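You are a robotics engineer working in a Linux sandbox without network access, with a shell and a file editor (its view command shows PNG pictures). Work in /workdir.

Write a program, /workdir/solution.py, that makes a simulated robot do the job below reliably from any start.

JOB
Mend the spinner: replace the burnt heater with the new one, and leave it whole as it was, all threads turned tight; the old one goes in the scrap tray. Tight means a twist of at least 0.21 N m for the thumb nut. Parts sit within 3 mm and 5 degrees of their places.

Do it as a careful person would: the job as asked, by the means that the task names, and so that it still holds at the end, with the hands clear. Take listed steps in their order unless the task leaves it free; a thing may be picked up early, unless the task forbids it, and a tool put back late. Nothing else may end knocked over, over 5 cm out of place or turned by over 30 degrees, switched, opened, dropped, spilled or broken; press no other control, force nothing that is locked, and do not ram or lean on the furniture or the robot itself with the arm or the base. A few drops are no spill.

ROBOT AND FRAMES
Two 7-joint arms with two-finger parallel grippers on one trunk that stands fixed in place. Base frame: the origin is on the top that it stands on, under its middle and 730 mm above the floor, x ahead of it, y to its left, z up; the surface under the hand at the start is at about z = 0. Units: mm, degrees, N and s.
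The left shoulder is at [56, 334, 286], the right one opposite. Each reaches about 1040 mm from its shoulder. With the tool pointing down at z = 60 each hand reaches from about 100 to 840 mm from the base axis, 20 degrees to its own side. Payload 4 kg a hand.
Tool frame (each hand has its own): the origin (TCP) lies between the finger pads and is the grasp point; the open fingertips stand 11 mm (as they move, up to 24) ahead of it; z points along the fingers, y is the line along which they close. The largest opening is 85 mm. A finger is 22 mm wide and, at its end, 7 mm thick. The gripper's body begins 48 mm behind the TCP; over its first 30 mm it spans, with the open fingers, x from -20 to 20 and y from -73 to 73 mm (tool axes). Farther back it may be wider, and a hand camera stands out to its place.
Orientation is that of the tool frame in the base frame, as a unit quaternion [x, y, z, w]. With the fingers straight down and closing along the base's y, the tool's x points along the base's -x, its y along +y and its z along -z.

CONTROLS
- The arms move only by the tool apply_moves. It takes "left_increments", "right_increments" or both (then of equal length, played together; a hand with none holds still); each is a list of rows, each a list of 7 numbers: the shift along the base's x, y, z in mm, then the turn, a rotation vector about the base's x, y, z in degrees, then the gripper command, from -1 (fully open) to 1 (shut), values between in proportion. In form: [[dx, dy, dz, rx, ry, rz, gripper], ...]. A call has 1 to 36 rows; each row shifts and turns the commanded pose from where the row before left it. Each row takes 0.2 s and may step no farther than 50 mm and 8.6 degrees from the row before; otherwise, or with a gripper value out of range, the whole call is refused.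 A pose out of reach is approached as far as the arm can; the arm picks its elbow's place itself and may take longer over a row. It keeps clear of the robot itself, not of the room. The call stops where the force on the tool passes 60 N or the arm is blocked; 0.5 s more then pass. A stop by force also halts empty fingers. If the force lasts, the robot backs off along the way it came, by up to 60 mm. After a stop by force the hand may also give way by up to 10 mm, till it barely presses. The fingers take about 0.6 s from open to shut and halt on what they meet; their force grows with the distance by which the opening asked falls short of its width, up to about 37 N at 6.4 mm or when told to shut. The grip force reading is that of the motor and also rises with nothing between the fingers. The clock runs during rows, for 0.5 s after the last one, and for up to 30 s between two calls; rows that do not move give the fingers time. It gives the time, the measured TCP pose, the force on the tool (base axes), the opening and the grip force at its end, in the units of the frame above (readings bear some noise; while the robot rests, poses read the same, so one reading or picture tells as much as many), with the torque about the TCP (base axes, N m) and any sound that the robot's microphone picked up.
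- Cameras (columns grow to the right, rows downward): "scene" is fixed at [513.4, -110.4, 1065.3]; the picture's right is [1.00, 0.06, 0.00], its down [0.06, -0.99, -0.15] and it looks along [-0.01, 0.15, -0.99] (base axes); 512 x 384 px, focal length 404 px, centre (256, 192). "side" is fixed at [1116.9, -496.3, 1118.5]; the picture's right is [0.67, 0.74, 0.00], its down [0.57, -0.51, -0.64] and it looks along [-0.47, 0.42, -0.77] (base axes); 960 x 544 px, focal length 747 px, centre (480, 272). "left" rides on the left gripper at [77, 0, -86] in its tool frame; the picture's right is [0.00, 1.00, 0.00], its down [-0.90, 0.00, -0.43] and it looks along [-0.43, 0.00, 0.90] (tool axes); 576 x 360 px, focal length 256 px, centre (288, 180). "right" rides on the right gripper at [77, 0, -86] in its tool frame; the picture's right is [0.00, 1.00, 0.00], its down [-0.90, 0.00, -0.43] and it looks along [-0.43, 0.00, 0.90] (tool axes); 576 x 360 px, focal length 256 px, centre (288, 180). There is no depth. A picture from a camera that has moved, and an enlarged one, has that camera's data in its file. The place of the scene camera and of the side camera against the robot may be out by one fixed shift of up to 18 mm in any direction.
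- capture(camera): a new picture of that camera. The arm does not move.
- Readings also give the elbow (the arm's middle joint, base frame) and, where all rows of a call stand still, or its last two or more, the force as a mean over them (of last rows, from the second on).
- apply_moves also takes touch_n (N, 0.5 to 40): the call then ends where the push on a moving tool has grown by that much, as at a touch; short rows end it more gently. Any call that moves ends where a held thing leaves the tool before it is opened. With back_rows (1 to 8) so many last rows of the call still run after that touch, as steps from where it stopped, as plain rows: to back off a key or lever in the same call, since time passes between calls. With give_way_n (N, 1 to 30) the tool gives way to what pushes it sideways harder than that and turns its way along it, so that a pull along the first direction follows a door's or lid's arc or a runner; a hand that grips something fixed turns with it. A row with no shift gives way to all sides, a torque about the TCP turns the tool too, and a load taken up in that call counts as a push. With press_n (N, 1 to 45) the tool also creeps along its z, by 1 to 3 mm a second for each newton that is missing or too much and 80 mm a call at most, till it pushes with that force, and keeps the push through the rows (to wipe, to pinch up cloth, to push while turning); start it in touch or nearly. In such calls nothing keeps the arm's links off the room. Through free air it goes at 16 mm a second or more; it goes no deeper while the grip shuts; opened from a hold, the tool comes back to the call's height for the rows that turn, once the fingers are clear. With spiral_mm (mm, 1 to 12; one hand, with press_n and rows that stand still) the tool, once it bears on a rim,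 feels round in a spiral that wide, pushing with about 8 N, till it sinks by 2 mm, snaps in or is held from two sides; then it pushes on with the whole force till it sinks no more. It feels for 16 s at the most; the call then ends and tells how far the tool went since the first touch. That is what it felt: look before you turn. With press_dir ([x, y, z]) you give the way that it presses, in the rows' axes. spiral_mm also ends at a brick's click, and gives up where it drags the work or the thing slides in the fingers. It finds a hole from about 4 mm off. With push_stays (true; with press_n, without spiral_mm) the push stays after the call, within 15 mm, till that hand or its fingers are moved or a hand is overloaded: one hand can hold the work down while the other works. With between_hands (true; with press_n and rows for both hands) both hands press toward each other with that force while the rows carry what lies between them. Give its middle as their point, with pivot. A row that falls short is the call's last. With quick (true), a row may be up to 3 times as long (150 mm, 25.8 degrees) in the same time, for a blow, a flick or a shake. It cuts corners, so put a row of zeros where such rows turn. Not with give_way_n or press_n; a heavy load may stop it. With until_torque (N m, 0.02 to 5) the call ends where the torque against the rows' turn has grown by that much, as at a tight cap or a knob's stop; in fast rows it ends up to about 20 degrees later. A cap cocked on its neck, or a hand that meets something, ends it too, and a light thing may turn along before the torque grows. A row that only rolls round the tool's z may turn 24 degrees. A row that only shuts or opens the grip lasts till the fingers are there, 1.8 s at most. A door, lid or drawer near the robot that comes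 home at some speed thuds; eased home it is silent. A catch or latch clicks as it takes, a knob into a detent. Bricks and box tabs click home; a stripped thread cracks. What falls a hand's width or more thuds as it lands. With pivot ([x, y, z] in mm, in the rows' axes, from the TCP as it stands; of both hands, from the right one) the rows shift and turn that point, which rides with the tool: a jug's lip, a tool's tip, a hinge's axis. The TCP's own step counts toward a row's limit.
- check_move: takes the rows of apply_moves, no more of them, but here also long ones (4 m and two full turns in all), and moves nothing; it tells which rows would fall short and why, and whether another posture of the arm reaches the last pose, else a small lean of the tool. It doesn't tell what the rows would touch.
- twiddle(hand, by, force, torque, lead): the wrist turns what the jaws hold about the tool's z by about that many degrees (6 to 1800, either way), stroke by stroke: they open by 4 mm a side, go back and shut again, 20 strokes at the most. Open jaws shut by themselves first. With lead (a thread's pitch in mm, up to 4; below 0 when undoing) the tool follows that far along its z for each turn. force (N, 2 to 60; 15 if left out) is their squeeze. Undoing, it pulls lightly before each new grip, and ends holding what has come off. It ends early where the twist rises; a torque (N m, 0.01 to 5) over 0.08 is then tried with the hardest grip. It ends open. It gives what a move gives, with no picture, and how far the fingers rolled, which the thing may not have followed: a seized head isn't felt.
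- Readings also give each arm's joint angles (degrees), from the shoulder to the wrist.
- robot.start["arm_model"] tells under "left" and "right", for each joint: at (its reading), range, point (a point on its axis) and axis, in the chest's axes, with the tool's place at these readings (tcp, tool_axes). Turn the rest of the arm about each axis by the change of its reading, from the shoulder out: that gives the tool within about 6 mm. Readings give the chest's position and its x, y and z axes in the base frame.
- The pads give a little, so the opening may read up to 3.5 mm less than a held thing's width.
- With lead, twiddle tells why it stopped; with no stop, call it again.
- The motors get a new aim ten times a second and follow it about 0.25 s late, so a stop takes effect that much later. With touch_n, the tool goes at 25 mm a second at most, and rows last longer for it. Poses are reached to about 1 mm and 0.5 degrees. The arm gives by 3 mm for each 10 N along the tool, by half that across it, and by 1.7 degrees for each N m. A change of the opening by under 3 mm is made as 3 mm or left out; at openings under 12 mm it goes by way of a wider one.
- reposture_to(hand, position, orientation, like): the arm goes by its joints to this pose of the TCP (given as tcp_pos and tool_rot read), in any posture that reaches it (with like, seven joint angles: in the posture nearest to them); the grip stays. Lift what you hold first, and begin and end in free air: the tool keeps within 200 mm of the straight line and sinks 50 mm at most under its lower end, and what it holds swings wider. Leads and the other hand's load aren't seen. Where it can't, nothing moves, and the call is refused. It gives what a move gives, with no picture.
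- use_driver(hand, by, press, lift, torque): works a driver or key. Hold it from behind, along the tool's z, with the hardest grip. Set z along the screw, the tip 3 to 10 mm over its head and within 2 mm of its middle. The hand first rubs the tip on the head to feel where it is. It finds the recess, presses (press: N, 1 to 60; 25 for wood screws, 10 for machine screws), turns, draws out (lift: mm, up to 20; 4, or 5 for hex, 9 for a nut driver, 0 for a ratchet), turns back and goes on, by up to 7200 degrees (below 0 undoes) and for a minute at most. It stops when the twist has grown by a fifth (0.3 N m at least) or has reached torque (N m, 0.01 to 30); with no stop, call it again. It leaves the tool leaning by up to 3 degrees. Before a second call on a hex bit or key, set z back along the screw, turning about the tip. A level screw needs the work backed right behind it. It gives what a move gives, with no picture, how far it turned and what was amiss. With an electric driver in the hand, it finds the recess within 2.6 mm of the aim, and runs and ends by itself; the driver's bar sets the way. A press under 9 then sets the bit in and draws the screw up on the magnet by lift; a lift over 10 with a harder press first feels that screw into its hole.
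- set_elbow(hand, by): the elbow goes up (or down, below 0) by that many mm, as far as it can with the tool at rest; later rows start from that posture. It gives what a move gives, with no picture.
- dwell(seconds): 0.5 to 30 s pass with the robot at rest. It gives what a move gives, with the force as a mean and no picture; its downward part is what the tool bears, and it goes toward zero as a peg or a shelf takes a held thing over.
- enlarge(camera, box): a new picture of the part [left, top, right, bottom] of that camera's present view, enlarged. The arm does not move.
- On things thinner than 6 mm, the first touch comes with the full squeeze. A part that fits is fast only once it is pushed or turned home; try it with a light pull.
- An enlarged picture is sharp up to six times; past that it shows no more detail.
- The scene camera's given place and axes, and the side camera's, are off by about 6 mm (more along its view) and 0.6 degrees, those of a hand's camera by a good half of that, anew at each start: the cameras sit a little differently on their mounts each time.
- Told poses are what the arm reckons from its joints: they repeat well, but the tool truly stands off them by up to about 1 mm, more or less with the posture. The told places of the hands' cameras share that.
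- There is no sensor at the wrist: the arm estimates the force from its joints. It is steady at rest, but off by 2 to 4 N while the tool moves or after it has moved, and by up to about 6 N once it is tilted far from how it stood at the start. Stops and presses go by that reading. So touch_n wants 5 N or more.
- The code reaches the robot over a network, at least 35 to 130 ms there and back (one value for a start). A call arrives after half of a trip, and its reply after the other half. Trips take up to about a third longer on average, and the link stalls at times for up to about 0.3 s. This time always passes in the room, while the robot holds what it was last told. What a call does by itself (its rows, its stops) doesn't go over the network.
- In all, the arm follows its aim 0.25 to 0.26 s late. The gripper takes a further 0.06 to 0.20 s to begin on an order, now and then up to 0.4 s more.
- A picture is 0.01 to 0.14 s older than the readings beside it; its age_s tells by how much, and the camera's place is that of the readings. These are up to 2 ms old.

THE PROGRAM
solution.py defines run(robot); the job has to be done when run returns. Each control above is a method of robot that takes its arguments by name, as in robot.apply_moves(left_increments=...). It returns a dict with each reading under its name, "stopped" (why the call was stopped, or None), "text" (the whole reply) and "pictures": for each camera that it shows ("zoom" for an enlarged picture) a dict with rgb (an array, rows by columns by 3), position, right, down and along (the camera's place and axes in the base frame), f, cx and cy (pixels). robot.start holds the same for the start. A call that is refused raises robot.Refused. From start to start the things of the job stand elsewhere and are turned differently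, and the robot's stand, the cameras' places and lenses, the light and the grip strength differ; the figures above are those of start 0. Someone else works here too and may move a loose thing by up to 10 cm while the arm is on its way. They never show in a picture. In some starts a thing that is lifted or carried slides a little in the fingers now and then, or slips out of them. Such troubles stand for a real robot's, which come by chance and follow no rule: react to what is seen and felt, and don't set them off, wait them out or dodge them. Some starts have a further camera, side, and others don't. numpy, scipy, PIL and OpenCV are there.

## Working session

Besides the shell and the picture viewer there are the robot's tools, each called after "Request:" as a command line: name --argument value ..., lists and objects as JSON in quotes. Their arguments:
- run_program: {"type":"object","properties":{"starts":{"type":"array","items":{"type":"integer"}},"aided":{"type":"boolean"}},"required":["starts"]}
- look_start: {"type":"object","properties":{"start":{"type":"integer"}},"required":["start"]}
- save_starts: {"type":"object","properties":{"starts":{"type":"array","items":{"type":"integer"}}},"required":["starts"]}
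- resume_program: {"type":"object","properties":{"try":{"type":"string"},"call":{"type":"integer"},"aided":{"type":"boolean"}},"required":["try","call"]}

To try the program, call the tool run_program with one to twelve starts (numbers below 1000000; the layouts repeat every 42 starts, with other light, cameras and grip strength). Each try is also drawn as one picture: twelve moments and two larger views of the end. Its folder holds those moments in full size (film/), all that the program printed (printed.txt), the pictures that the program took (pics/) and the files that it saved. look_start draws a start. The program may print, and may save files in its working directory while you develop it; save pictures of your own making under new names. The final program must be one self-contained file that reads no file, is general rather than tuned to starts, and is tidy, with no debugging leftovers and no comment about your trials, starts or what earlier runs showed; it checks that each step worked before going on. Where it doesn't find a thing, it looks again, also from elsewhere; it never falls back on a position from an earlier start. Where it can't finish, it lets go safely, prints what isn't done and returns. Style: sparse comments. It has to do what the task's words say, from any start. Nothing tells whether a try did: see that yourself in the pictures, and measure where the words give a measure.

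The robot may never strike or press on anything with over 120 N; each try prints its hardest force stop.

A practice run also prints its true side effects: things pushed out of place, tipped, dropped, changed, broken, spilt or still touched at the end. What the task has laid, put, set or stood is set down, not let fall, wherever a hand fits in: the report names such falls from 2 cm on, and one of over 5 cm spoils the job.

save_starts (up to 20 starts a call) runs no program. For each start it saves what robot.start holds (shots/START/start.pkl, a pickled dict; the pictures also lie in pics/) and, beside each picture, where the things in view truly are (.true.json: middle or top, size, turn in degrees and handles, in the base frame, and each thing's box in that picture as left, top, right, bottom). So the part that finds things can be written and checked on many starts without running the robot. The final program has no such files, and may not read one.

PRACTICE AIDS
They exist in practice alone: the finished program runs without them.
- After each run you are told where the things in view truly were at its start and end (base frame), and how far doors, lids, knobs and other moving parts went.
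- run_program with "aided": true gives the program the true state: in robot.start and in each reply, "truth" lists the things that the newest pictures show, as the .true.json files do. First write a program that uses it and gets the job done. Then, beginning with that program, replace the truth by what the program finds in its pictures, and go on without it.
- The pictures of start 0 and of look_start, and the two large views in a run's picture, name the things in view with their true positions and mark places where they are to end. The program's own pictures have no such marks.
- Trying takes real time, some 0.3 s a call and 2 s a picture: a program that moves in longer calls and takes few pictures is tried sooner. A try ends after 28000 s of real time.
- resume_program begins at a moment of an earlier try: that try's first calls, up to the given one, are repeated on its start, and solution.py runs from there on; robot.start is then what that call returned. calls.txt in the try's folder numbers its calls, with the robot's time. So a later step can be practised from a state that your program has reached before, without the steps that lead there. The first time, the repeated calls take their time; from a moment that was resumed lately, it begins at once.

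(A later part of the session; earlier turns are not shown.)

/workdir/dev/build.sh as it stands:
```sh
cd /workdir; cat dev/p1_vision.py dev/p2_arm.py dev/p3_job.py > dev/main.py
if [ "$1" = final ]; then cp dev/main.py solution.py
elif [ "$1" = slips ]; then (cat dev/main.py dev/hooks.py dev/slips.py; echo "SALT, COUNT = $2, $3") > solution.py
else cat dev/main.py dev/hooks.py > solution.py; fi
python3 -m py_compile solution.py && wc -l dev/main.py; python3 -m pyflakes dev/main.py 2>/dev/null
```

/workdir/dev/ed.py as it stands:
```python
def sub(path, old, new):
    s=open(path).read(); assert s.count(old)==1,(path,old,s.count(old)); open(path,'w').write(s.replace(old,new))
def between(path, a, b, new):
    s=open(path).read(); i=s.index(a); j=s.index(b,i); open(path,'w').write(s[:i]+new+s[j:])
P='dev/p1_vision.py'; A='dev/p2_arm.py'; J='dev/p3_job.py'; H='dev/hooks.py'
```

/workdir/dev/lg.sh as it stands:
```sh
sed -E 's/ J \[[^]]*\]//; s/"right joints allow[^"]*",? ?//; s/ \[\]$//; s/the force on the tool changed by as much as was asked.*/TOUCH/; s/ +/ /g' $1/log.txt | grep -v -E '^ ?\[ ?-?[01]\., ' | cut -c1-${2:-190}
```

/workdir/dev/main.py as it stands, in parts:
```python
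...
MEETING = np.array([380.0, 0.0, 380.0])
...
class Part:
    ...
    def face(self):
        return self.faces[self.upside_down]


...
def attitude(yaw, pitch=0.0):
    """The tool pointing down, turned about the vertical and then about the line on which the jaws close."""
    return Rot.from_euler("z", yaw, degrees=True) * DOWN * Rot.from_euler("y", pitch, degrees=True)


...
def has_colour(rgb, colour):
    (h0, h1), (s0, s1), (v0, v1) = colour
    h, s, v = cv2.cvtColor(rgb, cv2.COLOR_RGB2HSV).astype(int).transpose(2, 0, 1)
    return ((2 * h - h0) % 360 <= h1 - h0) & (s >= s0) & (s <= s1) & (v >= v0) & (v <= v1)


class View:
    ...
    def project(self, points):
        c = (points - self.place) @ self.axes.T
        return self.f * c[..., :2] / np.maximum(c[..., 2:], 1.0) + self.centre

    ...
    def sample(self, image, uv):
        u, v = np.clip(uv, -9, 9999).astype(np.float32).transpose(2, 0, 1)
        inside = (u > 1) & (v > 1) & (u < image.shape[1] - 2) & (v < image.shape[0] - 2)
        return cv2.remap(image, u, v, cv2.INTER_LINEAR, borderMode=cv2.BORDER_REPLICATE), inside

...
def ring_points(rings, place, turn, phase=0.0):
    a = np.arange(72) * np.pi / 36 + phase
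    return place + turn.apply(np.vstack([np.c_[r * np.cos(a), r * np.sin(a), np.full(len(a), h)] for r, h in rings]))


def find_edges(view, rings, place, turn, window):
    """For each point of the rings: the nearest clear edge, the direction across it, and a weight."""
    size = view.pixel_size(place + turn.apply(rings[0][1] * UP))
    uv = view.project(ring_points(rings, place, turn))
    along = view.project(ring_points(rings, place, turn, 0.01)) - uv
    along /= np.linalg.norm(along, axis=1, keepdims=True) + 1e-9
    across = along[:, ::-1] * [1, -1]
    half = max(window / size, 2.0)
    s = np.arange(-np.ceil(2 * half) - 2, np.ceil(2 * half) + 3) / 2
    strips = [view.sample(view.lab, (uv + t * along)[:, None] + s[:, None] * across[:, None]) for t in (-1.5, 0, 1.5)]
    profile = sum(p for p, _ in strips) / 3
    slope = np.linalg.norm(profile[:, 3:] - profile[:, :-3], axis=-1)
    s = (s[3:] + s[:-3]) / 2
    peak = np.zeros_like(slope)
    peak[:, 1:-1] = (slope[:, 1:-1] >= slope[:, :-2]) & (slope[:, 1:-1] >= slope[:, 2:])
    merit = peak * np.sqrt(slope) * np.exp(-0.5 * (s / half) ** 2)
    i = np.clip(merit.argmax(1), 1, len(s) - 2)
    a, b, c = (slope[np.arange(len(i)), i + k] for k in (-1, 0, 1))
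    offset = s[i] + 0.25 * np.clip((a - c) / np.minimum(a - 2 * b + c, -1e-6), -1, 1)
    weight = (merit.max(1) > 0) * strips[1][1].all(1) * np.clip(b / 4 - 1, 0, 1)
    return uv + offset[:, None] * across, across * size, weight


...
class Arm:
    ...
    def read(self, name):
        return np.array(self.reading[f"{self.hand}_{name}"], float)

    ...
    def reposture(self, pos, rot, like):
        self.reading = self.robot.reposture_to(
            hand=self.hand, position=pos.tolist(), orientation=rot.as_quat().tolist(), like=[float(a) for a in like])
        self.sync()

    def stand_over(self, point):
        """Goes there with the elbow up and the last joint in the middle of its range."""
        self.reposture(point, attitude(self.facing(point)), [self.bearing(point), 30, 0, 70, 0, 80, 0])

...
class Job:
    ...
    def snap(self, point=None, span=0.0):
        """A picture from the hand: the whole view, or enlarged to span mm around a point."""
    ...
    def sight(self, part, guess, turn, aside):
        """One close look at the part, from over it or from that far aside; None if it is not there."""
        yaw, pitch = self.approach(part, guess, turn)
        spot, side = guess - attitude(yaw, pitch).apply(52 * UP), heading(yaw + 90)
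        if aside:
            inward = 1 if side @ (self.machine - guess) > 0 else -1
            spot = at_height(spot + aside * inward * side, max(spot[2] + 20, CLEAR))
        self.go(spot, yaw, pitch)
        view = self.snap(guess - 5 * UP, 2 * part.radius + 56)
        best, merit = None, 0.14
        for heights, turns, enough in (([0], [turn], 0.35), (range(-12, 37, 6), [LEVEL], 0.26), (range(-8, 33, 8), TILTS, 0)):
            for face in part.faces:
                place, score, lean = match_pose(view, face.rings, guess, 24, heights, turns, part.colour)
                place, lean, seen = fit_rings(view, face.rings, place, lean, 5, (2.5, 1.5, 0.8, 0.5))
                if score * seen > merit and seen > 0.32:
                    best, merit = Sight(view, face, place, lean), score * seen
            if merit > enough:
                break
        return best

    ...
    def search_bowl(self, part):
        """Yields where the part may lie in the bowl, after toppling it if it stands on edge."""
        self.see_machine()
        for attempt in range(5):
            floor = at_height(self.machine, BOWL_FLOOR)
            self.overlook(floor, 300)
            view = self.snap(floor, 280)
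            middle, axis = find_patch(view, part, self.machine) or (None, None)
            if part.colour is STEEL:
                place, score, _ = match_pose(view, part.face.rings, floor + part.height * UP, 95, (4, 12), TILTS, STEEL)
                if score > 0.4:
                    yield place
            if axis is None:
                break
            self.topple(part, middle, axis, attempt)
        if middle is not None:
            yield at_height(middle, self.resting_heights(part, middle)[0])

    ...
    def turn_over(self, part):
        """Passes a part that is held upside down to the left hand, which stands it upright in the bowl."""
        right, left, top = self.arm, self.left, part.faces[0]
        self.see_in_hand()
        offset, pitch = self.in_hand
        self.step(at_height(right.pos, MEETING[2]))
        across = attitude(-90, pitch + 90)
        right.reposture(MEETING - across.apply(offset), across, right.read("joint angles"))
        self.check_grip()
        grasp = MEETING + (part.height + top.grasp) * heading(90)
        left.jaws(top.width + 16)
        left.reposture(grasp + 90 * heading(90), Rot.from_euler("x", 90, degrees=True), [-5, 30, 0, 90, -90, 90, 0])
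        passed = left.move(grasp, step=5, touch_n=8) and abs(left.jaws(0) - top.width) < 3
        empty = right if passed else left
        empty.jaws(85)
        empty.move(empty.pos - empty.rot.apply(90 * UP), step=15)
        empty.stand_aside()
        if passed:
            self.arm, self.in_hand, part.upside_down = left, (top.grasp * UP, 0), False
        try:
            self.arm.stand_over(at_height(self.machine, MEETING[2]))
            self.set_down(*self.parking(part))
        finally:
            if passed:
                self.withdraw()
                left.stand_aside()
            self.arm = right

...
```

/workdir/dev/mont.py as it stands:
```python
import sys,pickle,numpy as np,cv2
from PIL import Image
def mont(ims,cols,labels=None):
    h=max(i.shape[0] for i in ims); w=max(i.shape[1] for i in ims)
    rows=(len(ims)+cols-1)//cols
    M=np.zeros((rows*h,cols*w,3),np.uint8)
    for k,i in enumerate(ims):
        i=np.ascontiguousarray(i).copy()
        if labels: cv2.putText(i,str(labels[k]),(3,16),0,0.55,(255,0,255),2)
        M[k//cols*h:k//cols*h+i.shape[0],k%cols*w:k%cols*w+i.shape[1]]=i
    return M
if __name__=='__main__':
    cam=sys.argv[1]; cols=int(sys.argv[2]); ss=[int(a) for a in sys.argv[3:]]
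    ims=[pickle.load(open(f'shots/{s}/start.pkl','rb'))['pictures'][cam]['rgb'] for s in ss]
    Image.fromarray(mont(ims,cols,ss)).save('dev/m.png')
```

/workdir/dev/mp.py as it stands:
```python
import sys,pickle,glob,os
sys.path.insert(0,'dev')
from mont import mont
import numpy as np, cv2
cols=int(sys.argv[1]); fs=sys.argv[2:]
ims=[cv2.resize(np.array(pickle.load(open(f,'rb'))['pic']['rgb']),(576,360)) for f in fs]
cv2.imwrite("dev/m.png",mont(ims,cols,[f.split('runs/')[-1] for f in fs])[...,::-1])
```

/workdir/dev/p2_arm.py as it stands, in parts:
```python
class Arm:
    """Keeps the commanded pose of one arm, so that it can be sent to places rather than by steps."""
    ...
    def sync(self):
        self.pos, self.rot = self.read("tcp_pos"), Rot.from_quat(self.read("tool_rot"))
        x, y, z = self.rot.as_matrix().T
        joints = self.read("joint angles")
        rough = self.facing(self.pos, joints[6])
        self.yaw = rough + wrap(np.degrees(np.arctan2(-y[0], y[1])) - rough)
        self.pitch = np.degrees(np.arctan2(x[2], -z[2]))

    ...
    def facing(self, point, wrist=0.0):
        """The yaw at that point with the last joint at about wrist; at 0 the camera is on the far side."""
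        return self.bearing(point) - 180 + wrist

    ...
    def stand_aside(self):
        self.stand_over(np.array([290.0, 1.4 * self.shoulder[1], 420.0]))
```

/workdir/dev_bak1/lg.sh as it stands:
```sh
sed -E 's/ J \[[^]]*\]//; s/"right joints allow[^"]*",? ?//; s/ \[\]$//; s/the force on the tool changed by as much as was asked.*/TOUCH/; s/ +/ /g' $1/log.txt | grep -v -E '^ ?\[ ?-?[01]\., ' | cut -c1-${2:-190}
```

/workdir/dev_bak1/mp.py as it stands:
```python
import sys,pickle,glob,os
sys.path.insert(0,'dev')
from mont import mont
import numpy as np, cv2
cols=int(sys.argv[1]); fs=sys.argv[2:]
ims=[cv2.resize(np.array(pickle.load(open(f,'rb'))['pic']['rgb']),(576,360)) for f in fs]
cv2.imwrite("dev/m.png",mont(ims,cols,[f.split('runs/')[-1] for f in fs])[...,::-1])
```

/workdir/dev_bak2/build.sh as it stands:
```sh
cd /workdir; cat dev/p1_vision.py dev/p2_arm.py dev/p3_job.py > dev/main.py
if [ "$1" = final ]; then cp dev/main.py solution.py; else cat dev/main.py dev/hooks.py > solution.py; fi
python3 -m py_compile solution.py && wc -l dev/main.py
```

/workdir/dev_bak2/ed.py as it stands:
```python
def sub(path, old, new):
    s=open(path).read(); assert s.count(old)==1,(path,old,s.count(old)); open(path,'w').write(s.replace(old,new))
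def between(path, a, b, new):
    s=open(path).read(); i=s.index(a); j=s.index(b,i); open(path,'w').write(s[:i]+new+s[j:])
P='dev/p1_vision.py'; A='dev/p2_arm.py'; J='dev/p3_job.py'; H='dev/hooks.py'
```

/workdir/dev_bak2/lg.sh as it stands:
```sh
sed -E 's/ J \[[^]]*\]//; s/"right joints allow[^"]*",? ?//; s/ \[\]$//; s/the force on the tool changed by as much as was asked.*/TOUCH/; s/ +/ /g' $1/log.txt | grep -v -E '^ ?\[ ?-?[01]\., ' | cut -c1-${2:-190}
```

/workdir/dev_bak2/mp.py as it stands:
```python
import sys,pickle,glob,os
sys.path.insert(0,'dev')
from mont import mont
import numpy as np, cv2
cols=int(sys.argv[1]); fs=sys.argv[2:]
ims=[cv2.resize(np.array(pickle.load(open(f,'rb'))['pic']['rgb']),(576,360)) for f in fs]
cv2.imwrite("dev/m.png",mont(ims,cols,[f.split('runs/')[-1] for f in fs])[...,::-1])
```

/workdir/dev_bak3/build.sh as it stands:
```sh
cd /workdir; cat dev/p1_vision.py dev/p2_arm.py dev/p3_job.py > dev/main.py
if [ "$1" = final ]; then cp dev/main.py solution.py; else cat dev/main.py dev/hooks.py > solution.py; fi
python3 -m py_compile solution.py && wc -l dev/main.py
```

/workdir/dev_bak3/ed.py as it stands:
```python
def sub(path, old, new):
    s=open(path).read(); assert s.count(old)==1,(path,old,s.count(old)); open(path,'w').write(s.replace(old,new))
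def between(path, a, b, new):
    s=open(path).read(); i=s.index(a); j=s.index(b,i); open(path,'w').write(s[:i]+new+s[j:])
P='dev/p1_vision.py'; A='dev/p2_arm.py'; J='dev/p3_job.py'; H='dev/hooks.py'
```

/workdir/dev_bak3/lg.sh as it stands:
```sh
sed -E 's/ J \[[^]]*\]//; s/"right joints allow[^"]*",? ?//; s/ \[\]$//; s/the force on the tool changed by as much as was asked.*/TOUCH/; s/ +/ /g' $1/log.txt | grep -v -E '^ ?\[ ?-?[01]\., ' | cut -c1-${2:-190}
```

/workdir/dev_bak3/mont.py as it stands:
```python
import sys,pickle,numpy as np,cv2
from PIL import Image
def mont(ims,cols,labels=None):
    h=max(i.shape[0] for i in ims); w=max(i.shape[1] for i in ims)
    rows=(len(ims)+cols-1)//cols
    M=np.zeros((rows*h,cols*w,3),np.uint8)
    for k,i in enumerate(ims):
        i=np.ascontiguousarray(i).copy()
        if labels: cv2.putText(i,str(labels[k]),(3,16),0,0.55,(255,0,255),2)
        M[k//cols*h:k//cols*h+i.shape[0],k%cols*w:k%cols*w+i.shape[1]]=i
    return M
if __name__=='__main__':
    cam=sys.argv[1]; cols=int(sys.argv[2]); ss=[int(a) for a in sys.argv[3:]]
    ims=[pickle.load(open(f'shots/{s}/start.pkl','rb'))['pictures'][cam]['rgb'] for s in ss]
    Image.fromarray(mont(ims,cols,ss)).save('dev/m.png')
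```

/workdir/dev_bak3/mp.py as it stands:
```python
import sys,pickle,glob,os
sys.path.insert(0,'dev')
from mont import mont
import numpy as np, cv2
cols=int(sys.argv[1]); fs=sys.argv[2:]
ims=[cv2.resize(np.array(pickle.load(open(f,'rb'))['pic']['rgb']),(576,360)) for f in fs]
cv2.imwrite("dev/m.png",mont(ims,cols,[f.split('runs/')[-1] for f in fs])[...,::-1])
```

```bash
cd /workdir && python3 - <<'E'
exec(open('dev/ed.py').read())
sub(J,"view = self.snap(floor, 280)","view = self.snap(floor, 400)")
sub(P,'''def find_edges(view''','''def colour_share(view, rings, place, turn, colour):
    """How much of the face between the first two rings has that colour."""
    points = ring_points([((rings[0][0] + rings[1][0]) / 2, 0.0)], place, turn)
    return has_colour(view.sample(view.rgb, view.project(points)[None])[0], colour).mean()


def find_edges(view''')
sub(J,"if score * seen > merit and seen > 0.32:","if score * seen > merit and seen > 0.32 and colour_share(view, face.rings, place, lean, part.colour) > 0.4:")
sub(J,'''        across = attitude(-90, pitch + 90)
        right.reposture(MEETING - across.apply(offset), across, right.read("joint angles"))
''','''        right.stand_over(MEETING)
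        across = attitude(-90, pitch + 90)
        right.reposture(MEETING - across.apply(offset), across, [-40, 50, -70, 125, 100, -45, -25])
''')
sub(J,"[-5, 30, 0, 90, -90, 90, 0]","[-45, 35, -40, 125, -70, 75, 60]")
E
sh dev/build.sh slips 1 2
```

```text
1087 dev/main.py
```

Request:
run_program --starts '[0,2,4,5,6,7,8,9]' --aided true

```text
start 0: the program ran to its end; ended at 268 s after 117 calls; force stops 0; side effects: none; picture: runs/021_start0/film.png
truly, at the start (base frame, mm): hire floss maker middle [465.0, -24.0, 58.0], turned 31.0 degrees; new heater middle [146.0, 101.0, 17.0], turned -12.0 degrees; spinner lid middle [465.0, -24.0, 92.0], turned 31.0 degrees; thumb nut middle [465.0, -24.0, 114.0], turned 31.0 degrees; burnt heater middle [465.0, -24.0, 71.0], turned 31.0 degrees; scrap tray top [789.0, 78.0, 4.0], turned 11.0 degrees; favour jar lid middle [400.0, 315.0, 81.0], turned -180.0 degrees; favour jar middle [400.0, 315.0, 43.0], turned -180.0 degrees; floss maker leaflet middle [672.0, 292.0, 133.0], turned 6.0 degrees; kraft party bag middle [240.0, 315.0, 59.0]
truly, at the end (base frame, mm): hire floss maker middle [465.0, -24.0, 58.0], turned 31.0 degrees; new heater middle [146.0, 101.0, 17.0], turned -12.0 degrees; spinner lid middle [465.0, -24.0, 92.0], turned 31.0 degrees; thumb nut middle [472.0, 52.0, 58.0], turned 67.0 degrees; burnt heater middle [465.0, -24.0, 71.0], turned 31.0 degrees; scrap tray top [789.0, 78.0, 4.0], turned 11.0 degrees; favour jar lid middle [400.0, 315.0, 81.0], turned -180.0 degrees; favour jar middle [400.0, 315.0, 43.0], turned -180.0 degrees; floss maker leaflet middle [672.0, 292.0, 133.0], turned 6.0 degrees; scrap tray middle [789.0, 78.0, 11.0], turned 11.0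 degrees; kraft party bag middle [240.0, 315.0, 59.0]; spares tray middle [147.0, 104.0, 11.0], turned -12.0 degrees
the thumb nut slipped out of the fingers
Stopped: it found no way there; nothing moved. Not done: put the thumb nut aside; take the lid off; put the burnt heater in the scrap tray; fit the new heater; put the lid on; screw the thumb nut tight; check the scrap tray.

start 2: the program ran to its end; ended at 713 s after 359 calls; force stops 0; side effects: none; picture: runs/021_start2/film.png
truly, at the start (base frame, mm): hire floss maker middle [414.0, -24.0, 58.0], turned 10.0 degrees; new heater middle [157.0, 97.0, 17.0], turned -13.0 degrees; spinner lid middle [414.0, -24.0, 92.0], turned 10.0 degrees; thumb nut middle [414.0, -24.0, 114.0], turned 10.0 degrees; burnt heater middle [414.0, -24.0, 71.0], turned 10.0 degrees; scrap tray top [762.0, 26.0, 4.0], turned -22.0 degrees; favour jar lid middle [350.0, 315.0, 81.0], turned -180.0 degrees; favour jar middle [350.0, 315.0, 43.0], turned -180.0 degrees; kraft party bag middle [190.0, 315.0, 59.0]; floss maker leaflet middle [725.0, 290.0, 133.0], turned 2.0 degrees; spares tray middle [158.0, 100.0, 11.0], turned -13.0 degrees
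truly, at the end (base frame, mm): hire floss maker middle [414.0, -24.0, 58.0], turned 10.0 degrees; new heater middle [413.0, -24.0, 71.0], turned -49.0 degrees; spinner lid middle [414.0, -24.0, 92.0], turned 3.0 degrees; thumb nut middle [414.0, -24.0, 113.0], turned 45.0 degrees; burnt heater middle [760.0, 25.0, 17.0], turned -137.0 degrees; scrap tray top [762.0, 26.0, 4.0], turned -22.0 degrees; scrap tray middle [762.0, 26.0, 11.0], turned -22.0 degrees; floss maker leaflet middle [725.0, 290.0, 133.0], turned 2.0 degrees; favour jar lid middle [350.0, 315.0, 81.0], turned -180.0 degrees; kraft party bag middle [190.0, 315.0, 59.0]; favour jar middle [350.0, 315.0, 43.0], turned -180.0 degrees
the burnt heater slipped out of the fingers
the lid slipped out of the fingers
The spinner is mended.

start 4: the program ran to its end; ended at 988 s after 368 calls; force stops 0; side effects: none; picture: runs/021_start4/film.png
truly, at the start (base frame, mm): hire floss maker middle [267.0, -136.0, 58.0], turned -81.0 degrees; new heater middle [312.0, 228.0, 17.0], turned -104.0 degrees; spinner lid middle [267.0, -136.0, 92.0], turned -81.0 degrees; thumb nut middle [267.0, -136.0, 114.0], turned -81.0 degrees; burnt heater middle [267.0, -136.0, 71.0], turned -81.0 degrees; scrap tray top [340.0, -461.0, 4.0], turned -93.0 degrees; favour jar lid middle [565.0, -50.0, 81.0], turned 90.0 degrees; floss maker leaflet middle [543.0, -354.0, 133.0], turned -89.0 degrees; favour jar middle [565.0, -50.0, 43.0], turned 90.0 degrees; kraft party bag middle [565.0, 110.0, 59.0]; scrap tray middle [340.0, -461.0, 11.0], turned -93.0 degrees
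truly, at the end (base frame, mm): hire floss maker middle [267.0, -136.0, 58.0], turned -81.0 degrees; new heater middle [306.0, 16.0, 28.0], turned -14.0 degrees; spinner lid middle [338.0, -122.0, 62.0], turned -113.0 degrees; thumb nut middle [265.0, -60.0, 58.0], turned -135.0 degrees; burnt heater middle [341.0, -460.0, 17.0], turned -149.0 degrees; scrap tray top [340.0, -461.0, 4.0], turned -93.0 degrees; floss maker leaflet middle [543.0, -354.0, 133.0], turned -89.0 degrees; scrap tray middle [340.0, -461.0, 11.0], turned -93.0 degrees; favour jar lid middle [565.0, -50.0, 81.0], turned 90.0 degrees; favour jar middle [565.0, -50.0, 43.0], turned 90.0 degrees; favour box middle [412.0, 630.0, 33.0], turned 3.0 degrees
the thumb nut slipped out of the fingers
the new heater slipped out of the fingers
Stopped: the new heater was not found. Not done: fit the new heater; put the lid on; screw the thumb nut tight; check the scrap tray.

start 5: the program ran to its end; ended at 685 s after 365 calls; force stops 0; side effects: none; picture: runs/021_start5/film.png
truly, at the start (base frame, mm): hire floss maker middle [263.0, -206.0, 58.0], turned -52.0 degrees; new heater middle [156.0, 116.0, 17.0], turned -26.0 degrees; spinner lid middle [263.0, -206.0, 92.0], turned -52.0 degrees; thumb nut middle [263.0, -206.0, 114.0], turned -52.0 degrees; burnt heater middle [263.0, -206.0, 71.0], turned -52.0 degrees; scrap tray top [614.0, -377.0, 4.0], turned -80.0 degrees; favour jar lid middle [506.0, 81.0, 81.0], turned 135.0 degrees; floss maker leaflet middle [713.0, -123.0, 133.0], turned -46.0 degrees; favour jar middle [506.0, 81.0, 43.0], turned 135.0 degrees; kraft party bag middle [392.0, 194.0, 59.0]; scrap tray middle [614.0, -377.0, 11.0], turned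 -80.0 degrees
truly, at the end (base frame, mm): hire floss maker middle [264.0, -206.0, 58.0], turned -52.0 degrees; new heater middle [264.0, -207.0, 71.0], turned 88.0 degrees; spinner lid middle [264.0, -206.0, 92.0], turned -61.0 degrees; thumb nut middle [264.0, -206.0, 113.0], turned -4.0 degrees; burnt heater middle [614.0, -377.0, 17.0], turned -22.0 degrees; scrap tray top [614.0, -377.0, 4.0], turned -80.0 degrees; scrap tray middle [614.0, -377.0, 11.0], turned -80.0 degrees; floss maker leaflet middle [713.0, -123.0, 133.0], turned -46.0 degrees
the burnt heater slipped out of the fingers
the new heater slipped out of the fingers
The spinner is mended.

start 6: the program ran to its end; ended at 815 s after 321 calls; force stops 0; side effects: none; picture: runs/021_start6/film.png
truly, at the start (base frame, mm): hire floss maker middle [474.0, 19.0, 58.0], turned -24.0 degrees; new heater middle [188.0, 100.0, 17.0], turned -22.0 degrees; spinner lid middle [474.0, 19.0, 92.0], turned -24.0 degrees; thumb nut middle [474.0, 19.0, 114.0], turned -24.0 degrees; burnt heater middle [474.0, 19.0, 71.0], turned -24.0 degrees; scrap tray top [788.0, 93.0, 4.0], turned -3.0 degrees; favour jar lid middle [400.0, 315.0, 81.0], turned -180.0 degrees; kraft party bag middle [240.0, 315.0, 59.0]; favour jar middle [400.0, 315.0, 43.0], turned -180.0 degrees; spares tray middle [189.0, 104.0, 11.0], turned -22.0 degrees
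truly, at the end (base frame, mm): hire floss maker middle [474.0, 19.0, 58.0], turned -24.0 degrees; new heater middle [188.0, 100.0, 17.0], turned -22.0 degrees; spinner lid middle [547.0, 29.0, 62.0], turned -124.0 degrees; thumb nut middle [477.0, 96.0, 58.0], turned 103.0 degrees; burnt heater middle [502.0, 26.0, 80.0], turned -49.0 degrees; scrap tray top [788.0, 93.0, 4.0], turned -3.0 degrees; spares tray middle [189.0, 104.0, 11.0], turned -22.0 degrees; kraft party bag middle [240.0, 315.0, 59.0]; favour jar lid middle [400.0, 315.0, 81.0], turned -180.0 degrees; favour jar middle [400.0, 315.0, 43.0], turned -180.0 degrees
the lid slipped out of the fingers
the burnt heater slipped out of the fingers
Stopped: the burnt heater was not found. Not done: put the burnt heater in the scrap tray; fit the new heater; put the lid on; screw the thumb nut tight; check the scrap tray.

start 7: the program ran to its end; ended at 274 s after 117 calls; force stops 0; side effects: none; picture: runs/021_start7/film.png
truly, at the start (base frame, mm): hire floss maker middle [336.0, -159.0, 58.0], turned -64.0 degrees; new heater middle [149.0, 118.0, 17.0], turned -60.0 degrees; spinner lid middle [336.0, -159.0, 92.0], turned -64.0 degrees; thumb nut middle [336.0, -159.0, 114.0], turned -64.0 degrees; burnt heater middle [336.0, -159.0, 71.0], turned -64.0 degrees; scrap tray top [623.0, -368.0, 4.0], turned -10.0 degrees; favour jar lid middle [506.0, 81.0, 81.0], turned 135.0 degrees; favour jar middle [506.0, 81.0, 43.0], turned 135.0 degrees; scrap tray middle [623.0, -368.0, 11.0], turned -10.0 degrees; kraft party bag middle [392.0, 194.0, 59.0]; floss maker leaflet middle [739.0, -167.0, 133.0], turned -45.0 degrees
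truly, at the end (base frame, mm): hire floss maker middle [336.0, -159.0, 58.0], turned -64.0 degrees; new heater middle [149.0, 118.0, 17.0], turned -60.0 degrees; spinner lid middle [336.0, -159.0, 92.0], turned -64.0 degrees; thumb nut middle [350.0, -84.0, 58.0], turned -149.0 degrees; burnt heater middle [336.0, -159.0, 71.0], turned -64.0 degrees; scrap tray top [623.0, -368.0, 4.0], turned -10.0 degrees; favour jar lid middle [506.0, 81.0, 81.0], turned 135.0 degrees; favour jar middle [506.0, 81.0, 43.0], turned 135.0 degrees; kraft party bag middle [392.0, 194.0, 59.0]; spares tray middle [153.0, 120.0, 11.0], turned -60.0 degrees; floss maker leaflet middle [739.0, -167.0, 133.0], turned -45.0 degrees; scrap tray middle [623.0, -368.0, 11.0], turned -10.0 degrees
the thumb nut slipped out of the fingers
Stopped: it found no way there; nothing moved. Not done: put the thumb nut aside; take the lid off; put the burnt heater in the scrap tray; fit the new heater; put the lid on; screw the thumb nut tight; check the scrap tray.

start 8: the program ran to its end; ended at 459 s after 247 calls; force stops 0; side effects: none; picture: runs/021_start8/film.png
truly, at the start (base frame, mm): hire floss maker middle [438.0, 7.0, 58.0], turned 14.0 degrees; new heater middle [148.0, 159.0, 17.0], turned 0.0 degrees; spinner lid middle [438.0, 7.0, 92.0], turned 14.0 degrees; thumb nut middle [438.0, 7.0, 114.0], turned 14.0 degrees; burnt heater middle [438.0, 7.0, 71.0], turned 14.0 degrees; scrap tray top [828.0, 30.0, 4.0], turned 4.0 degrees; favour jar lid middle [400.0, 315.0, 81.0], turned -180.0 degrees; favour jar middle [400.0, 315.0, 43.0], turned -180.0 degrees; kraft party bag middle [240.0, 315.0, 59.0]; floss maker leaflet middle [685.0, 302.0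, 133.0], turned 3.0 degrees; spares tray middle [148.0, 163.0, 11.0], turned 0.0 degrees
truly, at the end (base frame, mm): hire floss maker middle [438.0, 7.0, 58.0], turned 14.0 degrees; new heater middle [438.0, 7.0, 71.0], turned -117.0 degrees; spinner lid middle [508.0, 20.0, 62.0], turned 170.0 degrees; thumb nut middle [438.0, 84.0, 58.0], turned 153.0 degrees; burnt heater middle [829.0, 31.0, 17.0], turned -3.0 degrees; scrap tray top [828.0, 30.0, 4.0], turned 5.0 degrees; favour jar lid middle [400.0, 315.0, 81.0], turned -180.0 degrees; floss maker leaflet middle [685.0, 302.0, 133.0], turned 3.0 degrees; favour jar middle [400.0, 315.0, 43.0], turned -180.0 degrees; scrap tray middle [828.0, 30.0, 11.0], turned 5.0 degrees; kraft party bag middle [240.0, 315.0, 59.0]; spares tray middle [148.0, 163.0, 11.0], turned 0.0 degrees
the new heater slipped out of the fingers
the lid slipped out of the fingers
Stopped: it found no way there; nothing moved. Not done: put the lid on; screw the thumb nut tight; check the scrap tray.

start 9: the program ran to its end; ended at 256 s after 105 calls; force stops 0; side effects: none; picture: runs/021_start9/film.png
truly, at the start (base frame, mm): hire floss maker middle [481.0, -47.0, 58.0], turned 24.0 degrees; new heater middle [160.0, 141.0, 17.0], turned -23.0 degrees; spinner lid middle [481.0, -47.0, 92.0], turned 24.0 degrees; thumb nut middle [481.0, -47.0, 114.0], turned 25.0 degrees; burnt heater middle [481.0, -47.0, 71.0], turned 24.0 degrees; scrap tray top [755.0, 41.0, 4.0], turned 12.0 degrees; favour jar lid middle [400.0, 315.0, 81.0], turned -180.0 degrees; favour jar middle [400.0, 315.0, 43.0], turned -180.0 degrees; floss maker leaflet middle [667.0, 289.0, 133.0], turned -1.0 degrees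; kraft party bag middle [240.0, 315.0, 59.0]; spares tray middle [161.0, 145.0, 11.0], turned -23.0 degrees
truly, at the end (base frame, mm): hire floss maker middle [481.0, -47.0, 58.0], turned 24.0 degrees; new heater middle [160.0, 141.0, 17.0], turned -23.0 degrees; spinner lid middle [481.0, -47.0, 92.0], turned 24.0 degrees; thumb nut middle [492.0, 29.0, 58.0], turned 120.0 degrees; burnt heater middle [481.0, -47.0, 71.0], turned 24.0 degrees; scrap tray top [755.0, 41.0, 4.0], turned 12.0 degrees; favour jar lid middle [400.0, 315.0, 81.0], turned -180.0 degrees; floss maker leaflet middle [667.0, 289.0, 133.0], turned -1.0 degrees; scrap tray middle [755.0, 41.0, 11.0], turned 12.0 degrees; favour jar middle [400.0, 315.0, 43.0], turned -180.0 degrees; kraft party bag middle [240.0, 315.0, 59.0]; spares tray middle [161.0, 145.0, 11.0], turned -23.0 degrees
the thumb nut slipped out of the fingers
Stopped: it found no way there; nothing moved. Not done: put the thumb nut aside; take the lid off; put the burnt heater in the scrap tray; fit the new heater; put the lid on; screw the thumb nut tight; check the scrap tray.
```

```bash
cd /workdir && for s in 0 7 8 9; do sed -n '/> turn_over/,/EXC turn_over/p' runs/021_start$s/log.txt | grep -v '^ *\. ' | sed -E 's/"right joints allow[^"]*",? ?//; s/ +/ /g' | cut -c1-200; done; grep -c turn_over runs/021_start*/log.txt; tail -5 runs/021_start9/calls.txt | cut -c1-300
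```

```text
 > turn_over thumb nut
 > see_in_hand
 pic 21 {'camera': 'right', 'box': [174, 157, 394, 294]}
 < see_in_hand (True, ([-0.2, 0.2, 9.4]), '0.0', 'TRUE', (([0.2, 0.6, 9.3]), (180, 'age', 0)))
 #108 t254 appl 7[ 0. 0. 260. 0. 0. 0.] g1.00 -> [482.4, 63.0, 380.5] F [0.9, 2.6, -0.5] Mz 0.03 w 27.5 36.7 J [ 38 42 -17 33 12 106 25] []
 #109 t256 repo -> [379.8, -0.1, 380.0] F [1.1, 2.2, -2.1] Mz -0.1 w 27.5 36.8 J [45 20 -2 68 1 91 0] 
 !!EXC turn_over Refused('it found no way there; nothing moved')
 > turn_over thumb nut
 > see_in_hand
 pic 21 {'camera': 'right', 'box': [179, 160, 408, 303]}
 < see_in_hand (True, ([-0.3, -0.1, 8.7]), '0.0', 'TRUE', (([0.2, 0.3, 9.3]), (180, 'age', 0)))
 #108 t260 appl 7[ 0. 0. 259.9 0. 0. 0. ] g1.00 -> [354.5, -87.6, 380.5] F [-0.4, 0.2, -1.4] Mz 0.04 w 27.2 43.0 J [ 5 13 -45 82 9 89 21] []
 #109 t263 repo -> [379.8, 0.4, 380.3] F [-0.2, -1.1, -0.9] Mz 0.0 w 27.2 42.5 J [45 20 -1 68 0 92 0] 
 !!EXC turn_over Refused('it found no way there; nothing moved')
 > turn_over lid
 > see_in_hand
 pic 37 {'camera': 'right', 'box': [111, 146, 453, 360]}
 < see_in_hand (True, ([ 0.6, -0.1, -0.1]), '0.0', 'TRUE', (([ 0. , -0. , 1.1]), (180, 'age', 0)))
 #238 t446 appl 7[ 0. 0. 258.9 0. 0. 0. ] g1.00 -> [493.6, 24.3, 379.7] F [-1.5, -0.2, 0.3] Mz 0.21 w 56.8 45.2 J [ 36 38 -9 40 6 103 -3] []
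 #239 t448 repo -> [380.1, -0.4, 380.3] F [-1.4, -0.3, -1.0] Mz 0.05 w 56.8 44.4 J [45 20 -1 68 0 92 0] 
 !!EXC turn_over Refused('it found no way there; nothing moved')
 > turn_over thumb nut
 > see_in_hand
 pic 17 {'camera': 'right', 'box': [179, 161, 405, 302]}
 < see_in_hand (True, ([-0.2, 0.1, 8.4]), '0.0', 'TRUE', (([-0.8, 0.1, 8.5]), (180, 'age', 0)))
 #96 t239 appl 7[ 0. 0. 259.9 0. 0. 0. ] g1.00 -> [493.8, -4.0, 379.4] F [-1.6, -3.3, 2.2] Mz -0.01 w 27.7 35.4 J [ 28 35 -22 46 12 100 38] []
 #97 t243 repo -> [379.7, 0.3, 380.2] F [-0.9, -2.1, 0.5] Mz -0.08 w 27.7 36.1 J [44 20 -2 68 1 92 0] 
 !!EXC turn_over Refused('it found no way there; nothing moved')
runs/021_start0/log.txt:2
runs/021_start2/log.txt:0
runs/021_start4/log.txt:2
runs/021_start5/log.txt:0
runs/021_start6/log.txt:2
runs/021_start7/log.txt:2
runs/021_start8/log.txt:2
runs/021_start9/log.txt:2
100 250.8 s apply_moves
101 251.8 s apply_moves
102 253.8 s apply_moves
103 255.1 s apply_moves
104 256.3 s apply_moves
```

```bash
cd /workdir && for s in 4 6; do sed -n '/> turn_over/,/< turn_over/p' runs/021_start$s/log.txt | grep -E 'repo' | sed -E 's/"right joints allow[^"]*",? ?//; s/ +/ /g' | cut -c1-200; done
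cat dev/p1_vision.py dev/p2_arm.py > solution.py; cat >> solution.py <<'E'

def swing(self, pos, rot):
    spin = (rot * self.rot.inv()).as_rotvec(degrees=True)
    n = int(np.ceil(max(np.linalg.norm(spin) / 6, np.linalg.norm(pos - self.pos) / 30)))
    row = [*((pos - self.pos) / n), *(spin / n), self.grip]
    self.reading = self.robot.apply_moves(**{f"{self.hand}_increments": [[float(v) for v in row]] * n})
    self.sync()
    print(self.hand, n, self.pos, np.degrees((self.rot*rot.inv()).magnitude()), self.read("joint angles"), self.read("elbow"), self.reading["t"], [l for l in self.reading["text"].split("\n") if not l.startswith(("left_","right_","chest","t:"))])

def run(robot):
    np.set_printoptions(precision=1, suppress=True, linewidth=220)
    robot.start.setdefault("arm_model", {"left": {"point": [[56, 334, 0]]}, "right": {"point": [[56, -334, 0]]}})
    r, l = Arm(robot, "right"), Arm(robot, "left")
    r.grip = 1
    for M in (np.array([380., 0, 380]), np.array([450., 0, 380]), np.array([480., -60, 400])):
        r.stand_over(M)
        swing(r, M, attitude(-90, 90))
        l.stand_over(M + [0, 250, 0])
        swing(l, M + [0, 130, 0], Rot.from_euler("x", 90, degrees=True))
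        swing(l, M + [0, 60, 0], Rot.from_euler("x", 90, degrees=True))
        swing(r, M + [0, -90, 0], attitude(-90, 90))
        swing(r, M + [0, -300, 0], attitude(r.facing(M + [0, -300, 0])))
        swing(l, M + [0, 150, 0], attitude(l.facing(M + [0, 150, 0])))
        l.stand_aside()
E
```

```text
 #108 t267 repo -> [379.6, 0.2, 379.4] F [-4.0, 0.0, -0.5] Mz 0.13 w 27.2 44.8 J [45 20 -2 68 1 92 0] 
 #109 t276 repo -> [379.4, -9.3, 379.6] F [0.0, 1.0, -2.3] Mz -0.05 w 27.2 44.7 J [-43 48 -69 127 98 -44 -27] 
 #111 t283 LEFTrepo -> [380.3, 115.9, 380.0] F [-2.4, -1.8, -0.5] Mz 0.56 w 44.5 0.1 J [-46 34 -41 125 -70 77 58] 
 #116 t302 repo -> [289.9, -461.8, 420.2] F [-1.7, 0.3, 2.6] Mz 0.02 w 85.1 0.0 J [-44 -6 -11 92 -1 95 2] 
 #117 t309 LEFTrepo -> [267.7, -136.2, 379.5] F [-0.6, 1.0, -0.7] Mz -0.12 w 27.2 44.9 J [ 40 39 -64 55 35 102 -22] 
 #125 t325 LEFTrepo -> [289.4, 462.6, 419.8] F [1.6, -0.1, -0.6] Mz 0.04 w 85.1 0.0 J [-3 -8 23 93 3 95 -4] 
 #133 t304 repo -> [379.3, -0.1, 379.9] F [0.6, -0.6, -1.6] Mz -0.09 w 55.9 38.1 J [44 20 -3 68 1 91 -1] 
 #134 t314 repo -> [379.6, 0.4, 380.1] F [0.2, 2.8, -4.0] Mz -0.66 w 55.9 38.0 J [-42 49 -70 127 96 -42 -26] 
 #136 t322 LEFTrepo -> [379.9, 125.2, 379.8] F [0.0, -0.5, -4.0] Mz -0.19 w 50.5 0.2 J [-47 34 -40 125 -69 78 57] 
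 #141 t340 repo -> [290.5, -461.9, 419.8] F [0.6, -1.8, -1.1] Mz 0.01 w 84.8 0.1 J [-39 -7 -8 92 -1 94 2] 
 #142 t346 LEFTrepo -> [475.3, 17.6, 380.3] F [-0.7, -1.4, -0.6] Mz -0.03 w 32.7 38.9 J [ 16 36 -49 52 27 101 -16] 
 #150 t362 LEFTrepo -> [289.7, 462.1, 419.9] F [1.0, -1.8, 1.3] Mz -0.05 w 85.3 0.1 J [-4 -8 22 92 3 95 -4] 
```

Request:
resume_program --try "runs/021_start9" --call 97

```text
start 9: the program ran to its end; ended at 330 s after 27 calls; force stops 0; side effects: maker nut is still touched; picture: runs/022_start9/film.png
truly, at the start (base frame, mm): hire floss maker middle [481.0, -47.0, 58.0], turned 24.0 degrees; new heater middle [160.0, 141.0, 17.0], turned -23.0 degrees; spinner lid middle [481.0, -47.0, 92.0], turned 24.0 degrees; thumb nut middle [481.0, -47.0, 114.0], turned 25.0 degrees; burnt heater middle [481.0, -47.0, 71.0], turned 24.0 degrees; scrap tray top [755.0, 41.0, 4.0], turned 12.0 degrees; favour jar lid middle [400.0, 315.0, 81.0], turned -180.0 degrees; favour jar middle [400.0, 315.0, 43.0], turned -180.0 degrees; floss maker leaflet middle [667.0, 289.0, 133.0], turned -1.0 degrees; kraft party bag middle [240.0, 315.0, 59.0]; spares tray middle [161.0, 145.0, 11.0], turned -23.0 degrees
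truly, at the end (base frame, mm): hire floss maker middle [481.0, -47.0, 58.0], turned 24.0 degrees; new heater middle [160.0, 141.0, 17.0], turned -23.0 degrees; spinner lid middle [481.0, -47.0, 92.0], turned 24.0 degrees; thumb nut middle [479.0, -360.0, 383.0], turned 35.0 degrees; burnt heater middle [481.0, -47.0, 71.0], turned 24.0 degrees; scrap tray top [755.0, 41.0, 4.0], turned 12.0 degrees; favour jar lid middle [400.0, 315.0, 81.0], turned -180.0 degrees; kraft party bag middle [240.0, 315.0, 59.0]; favour jar middle [400.0, 315.0, 43.0], turned -180.0 degrees
"right joints allow a turn about the tool's z of: [170.0, -170.0]"]
left 16 [380.6 150.  380. ] 0.5634065299967881 [  6.5   8.8 -27.4  84.6   4.4  87.5  -4.7] [122.2 329.1 702. ] 272.0 ["left joints allow a turn about the tool's z of: [230.0, -170.0]"]
right 17 [450.2  -0.3 380.3] 0.28069028706444255 [-23.4  38.3 -37.9 114.5 -84.1  67.3 146.6] [ 294. -439.  619.] 281.9 ["right joints allow a turn about the tool's z of: [320.0, -30.0]"]
left 16 [450.  131.3 379.8] 0.44387601035664853 [-29.7  34.6 -19.3 112.4 -72.7  88.9  54.4] [263.1 451.9 633.1] 288.2 ["left joints allow a turn about the tool's z of: [120.0, -230.0]"]
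left 3 [449.7  59.6 380. ] 0.4208003749797362 [-22.   34.3 -22.6 115.  -80.9  81.4  56.2] [276.  423.9 635.1] 289.4 ["left joints allow a turn about the tool's z of: [120.0, -230.0]"]
right 3 [449.6 -89.4 379.9] 0.3623691192584661 [-34.   37.3 -34.2 113.9 -74.   76.8 143.6] [ 265.  -476.1  623.1] 290.6 ["right joints allow a turn about the tool's z of: [320.0, -30.0]"]
right 20 [ 449.6 -300.1  380.1] 0.3269080315374385 [-17.9  12.3 -28.7  80.8   6.1  88.2  -6.2] [ 140.9 -361.9  698.1] 295.3 ["right joints allow a turn about the tool's z of: [170.0, -230.0]"]
left 16 [450.1 151.5 379.9] 0.13196765405309513 [ 14.2  16.5 -14.7  74.1   4.2  89.8  -3.6] [176.  305.9 690.1] 299.1 ["left joints allow a turn about the tool's z of: [220.0, -180.0]"]
right 18 [480.6 -60.2 399.7] 0.2806902870644634 [-14.5  32.9 -12.8 108.6 -83.1  87.  140.3] [ 278.9 -392.1  640.2] 309.1 ["right joints allow a turn about the tool's z of: [310.0, -30.0]"]
left 16 [480.2  70.7 400.4] 0.22921742682828763 [-30.8  37.5 -35.3 107.7 -75.3  75.5  47.6] [274.1 464.9 622.1] 315.8 ["left joints allow a turn about the tool's z of: [130.0, -220.0]"]
left 3 [479.6  -0.9 399.6] 0.44387601035663926 [-22.5  38.2 -37.6 107.8 -82.   67.9  49.8] [295.1 434.9 619. ] 317.1 ["left joints allow a turn about the tool's z of: [250.0, -220.0]"]
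right 3 [ 479.6 -150.1  400.1] 0.2498710524885685 [-23.8  34.1  -9.5 104.9 -74.3  96.6 138.6] [ 273.  -429.9  635. ] 318.3 ["right joints allow a turn about the tool's z of: [310.0, -40.0]"]
right 21 [ 480.1 -359.8  400. ] 0.30168594325594245 [-3.2 14.7  1.5 72.2 -0.3 93.1  0.8] [ 167.  -341.1  692.9] 323.1 ["right joints allow a turn about the tool's z of: [180.0, -180.0]"]
left 16 [479.9  90.2 400.1] 0.2569690018712759 [ 19.6  25.1 -18.2  58.4   7.6  97.3  -5.7] [228.  276.1 667.9] 327.0 ["left joints allow a turn about the tool's z of: [210.0, -180.0]"]
```

```bash
cd /workdir && sh dev/lg.sh runs/021_start6 160 | sed -n '/DROP burnt/,$p' | grep -v -E '^ ?#' | head -70;
```

```text
 !!DROP burnt heater r 20
 !!EXC set_down Slipped('the burnt heater slipped out of the fingers')
 !!EXC scrap_old Slipped('the burnt heater slipped out of the fingers')
 > scrap_old
 > see_tray scrap tray
 pic 32 {'camera': 'right'}
 . find_tray [788.5 92. 4. ] 0.98
 < see_tray (([788.5, 92. , 4. ]), 'TRUE', ([788., 93., 11.]))
 > pick burnt heater 30
 > locate burnt heater False
 > measure burnt heater [495.2 19.5 75. ]
 pic 33 {'camera': 'right', 'box': [302, 97, 538, 244]}
 . match_pose 1 [505.2 18.9 75. ] 0.20 tilt 0
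 . fit_rings [506.7 20.4 76.4] tilt 4.8 seen 0.23
 . match_pose 9 [507.7 40.7 111. ] 0.23 tilt 0
 . fit_rings [507.8 40.1 110.6] tilt 2.7 seen 0.23
 . match_pose 216 [505.4 20.9 77.8] 0.31 tilt 36
 . fit_rings [505.3 21.7 78.4] tilt 40.7 seen 0.29
 pic 34 {'camera': 'right', 'box': [149, 104, 428, 279]}
 . match_pose 1 [501.4 29.5 75. ] 0.23 tilt 0
 . fit_rings [503.2 29.1 76.5] tilt 5.6 seen 0.29
 . match_pose 9 [508.9 27. 87. ] 0.28 tilt 0
 . fit_rings [510.5 27.4 87.7] tilt 2.5 seen 0.36
 . match_pose 216 [509.5 26.4 90.7] 0.29 tilt 12
 . fit_rings [509.4 27. 86.6] tilt 12.6 seen 0.35
 < measure (None, 'TRUE', (([502., 26., 93.]), 55, 'age', 0))
 > see_machine
 pic 35 {'camera': 'right'}
 . match_rings [472.5 17.9 0. ] 0.63
 . fit_rings [474.9 17.9 0. ] tilt 0.0 seen 0.74
 < see_machine (([474.9, 17.9, 0. ]), '', 'TRUE', ([474., 19., 58.]))
 pic 36 {'camera': 'right', 'box': [64, 0, 511, 279]}
 . find_patch (array([502.9, 25.1, 77. ]), None)
 > measure burnt heater [502.9 25.1 75. ]
 pic 37 {'camera': 'right', 'box': [38, 97, 274, 245]}
 . match_pose 1 [489.8 17.1 75. ] 0.12 tilt 0
 . fit_rings [490.5 16. 76.9] tilt 0.9 seen 0.20
 . match_pose 9 [512.8 12.7 105. ] 0.18 tilt 0
 . fit_rings [514. 11.8 106.6] tilt 5.1 seen 0.26
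 . match_pose 216 [501.5 35.5 71.3] 0.26 tilt 24
 . fit_rings [500.8 36.4 70.5] tilt 21.4 seen 0.22
 pic 38 {'camera': 'right', 'box': [149, 104, 428, 278]}
 . match_pose 1 [499.1 28.9 75. ] 0.27 tilt 0
 . fit_rings [501.6 28.9 75.8] tilt 3.4 seen 0.26
 . match_pose 9 [509.1 27. 87. ] 0.41 tilt 0
 . fit_rings [510. 27.4 88.1] tilt 3.5 seen 0.37
 . match_pose 216 [510.9 26.4 90.4] 0.43 tilt 12
 . fit_rings [510.7 27.2 89.2] tilt 8.1 seen 0.42
 pic 39 {'camera': 'right', 'box': [303, 99, 554, 257]}
 . match_pose 1 [508.8 23.4 89.1] 0.18 tilt 8
 . fit_rings [508.8 22.9 87.7] tilt 7.1 seen 0.23
 . match_pose 9 [512. 44. 113.2] 0.24 tilt 0
 . fit_rings [511.2 42.7 111.7] tilt 1.5 seen 0.24
 . match_pose 216 [506.3 23.6 81.8] 0.36 tilt 36
 . fit_rings [506.4 23.7 81.4] tilt 38.0 seen 0.29
 < measure (None, 'TRUE', (([502., 26., 93.]), 55, 'age', 0))
 pic 40 {'camera': 'right'}
 . match_rings [506. 25.2 75. ] 0.29
 . match_rings [508.4 27. 84. ] 0.27
 . match_rings [500.4 22.7 30. ] 0.25
 > measure burnt heater [506. 25.2 75. ]
 pic 41 {'camera': 'right', 'box': [38, 96, 275, 244]}
 . match_pose 1 [505.3 30.8 75. ] 0.12 tilt 0
 . fit_rings [503.2 34.3 69.2] tilt 2.9 seen 0.14
 . match_pose 9 [513.4 12.7 105. ] 0.18 tilt 0
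 . fit_rings [514.7 11.6 106.5] tilt 5.7 seen 0.26
 . match_pose 216 [502.1 34.9 71.6] 0.26 tilt 24
 . fit_rings [501.1 36.5 69.5] tilt 22.4 seen 0.24
 pic 42 {'camera': 'right', 'box': [149, 104, 428, 278]}
 . match_pose 1 [490.4 21.4 75. ] 0.26 tilt 0
```

```bash
cd /workdir && python3 dev/mp.py 2 runs/021_start6/p033*.pkl runs/021_start6/p034*.pkl runs/021_start6/p036*.pkl runs/021_start6/p040*.pkl
```

```text
(no output)
```

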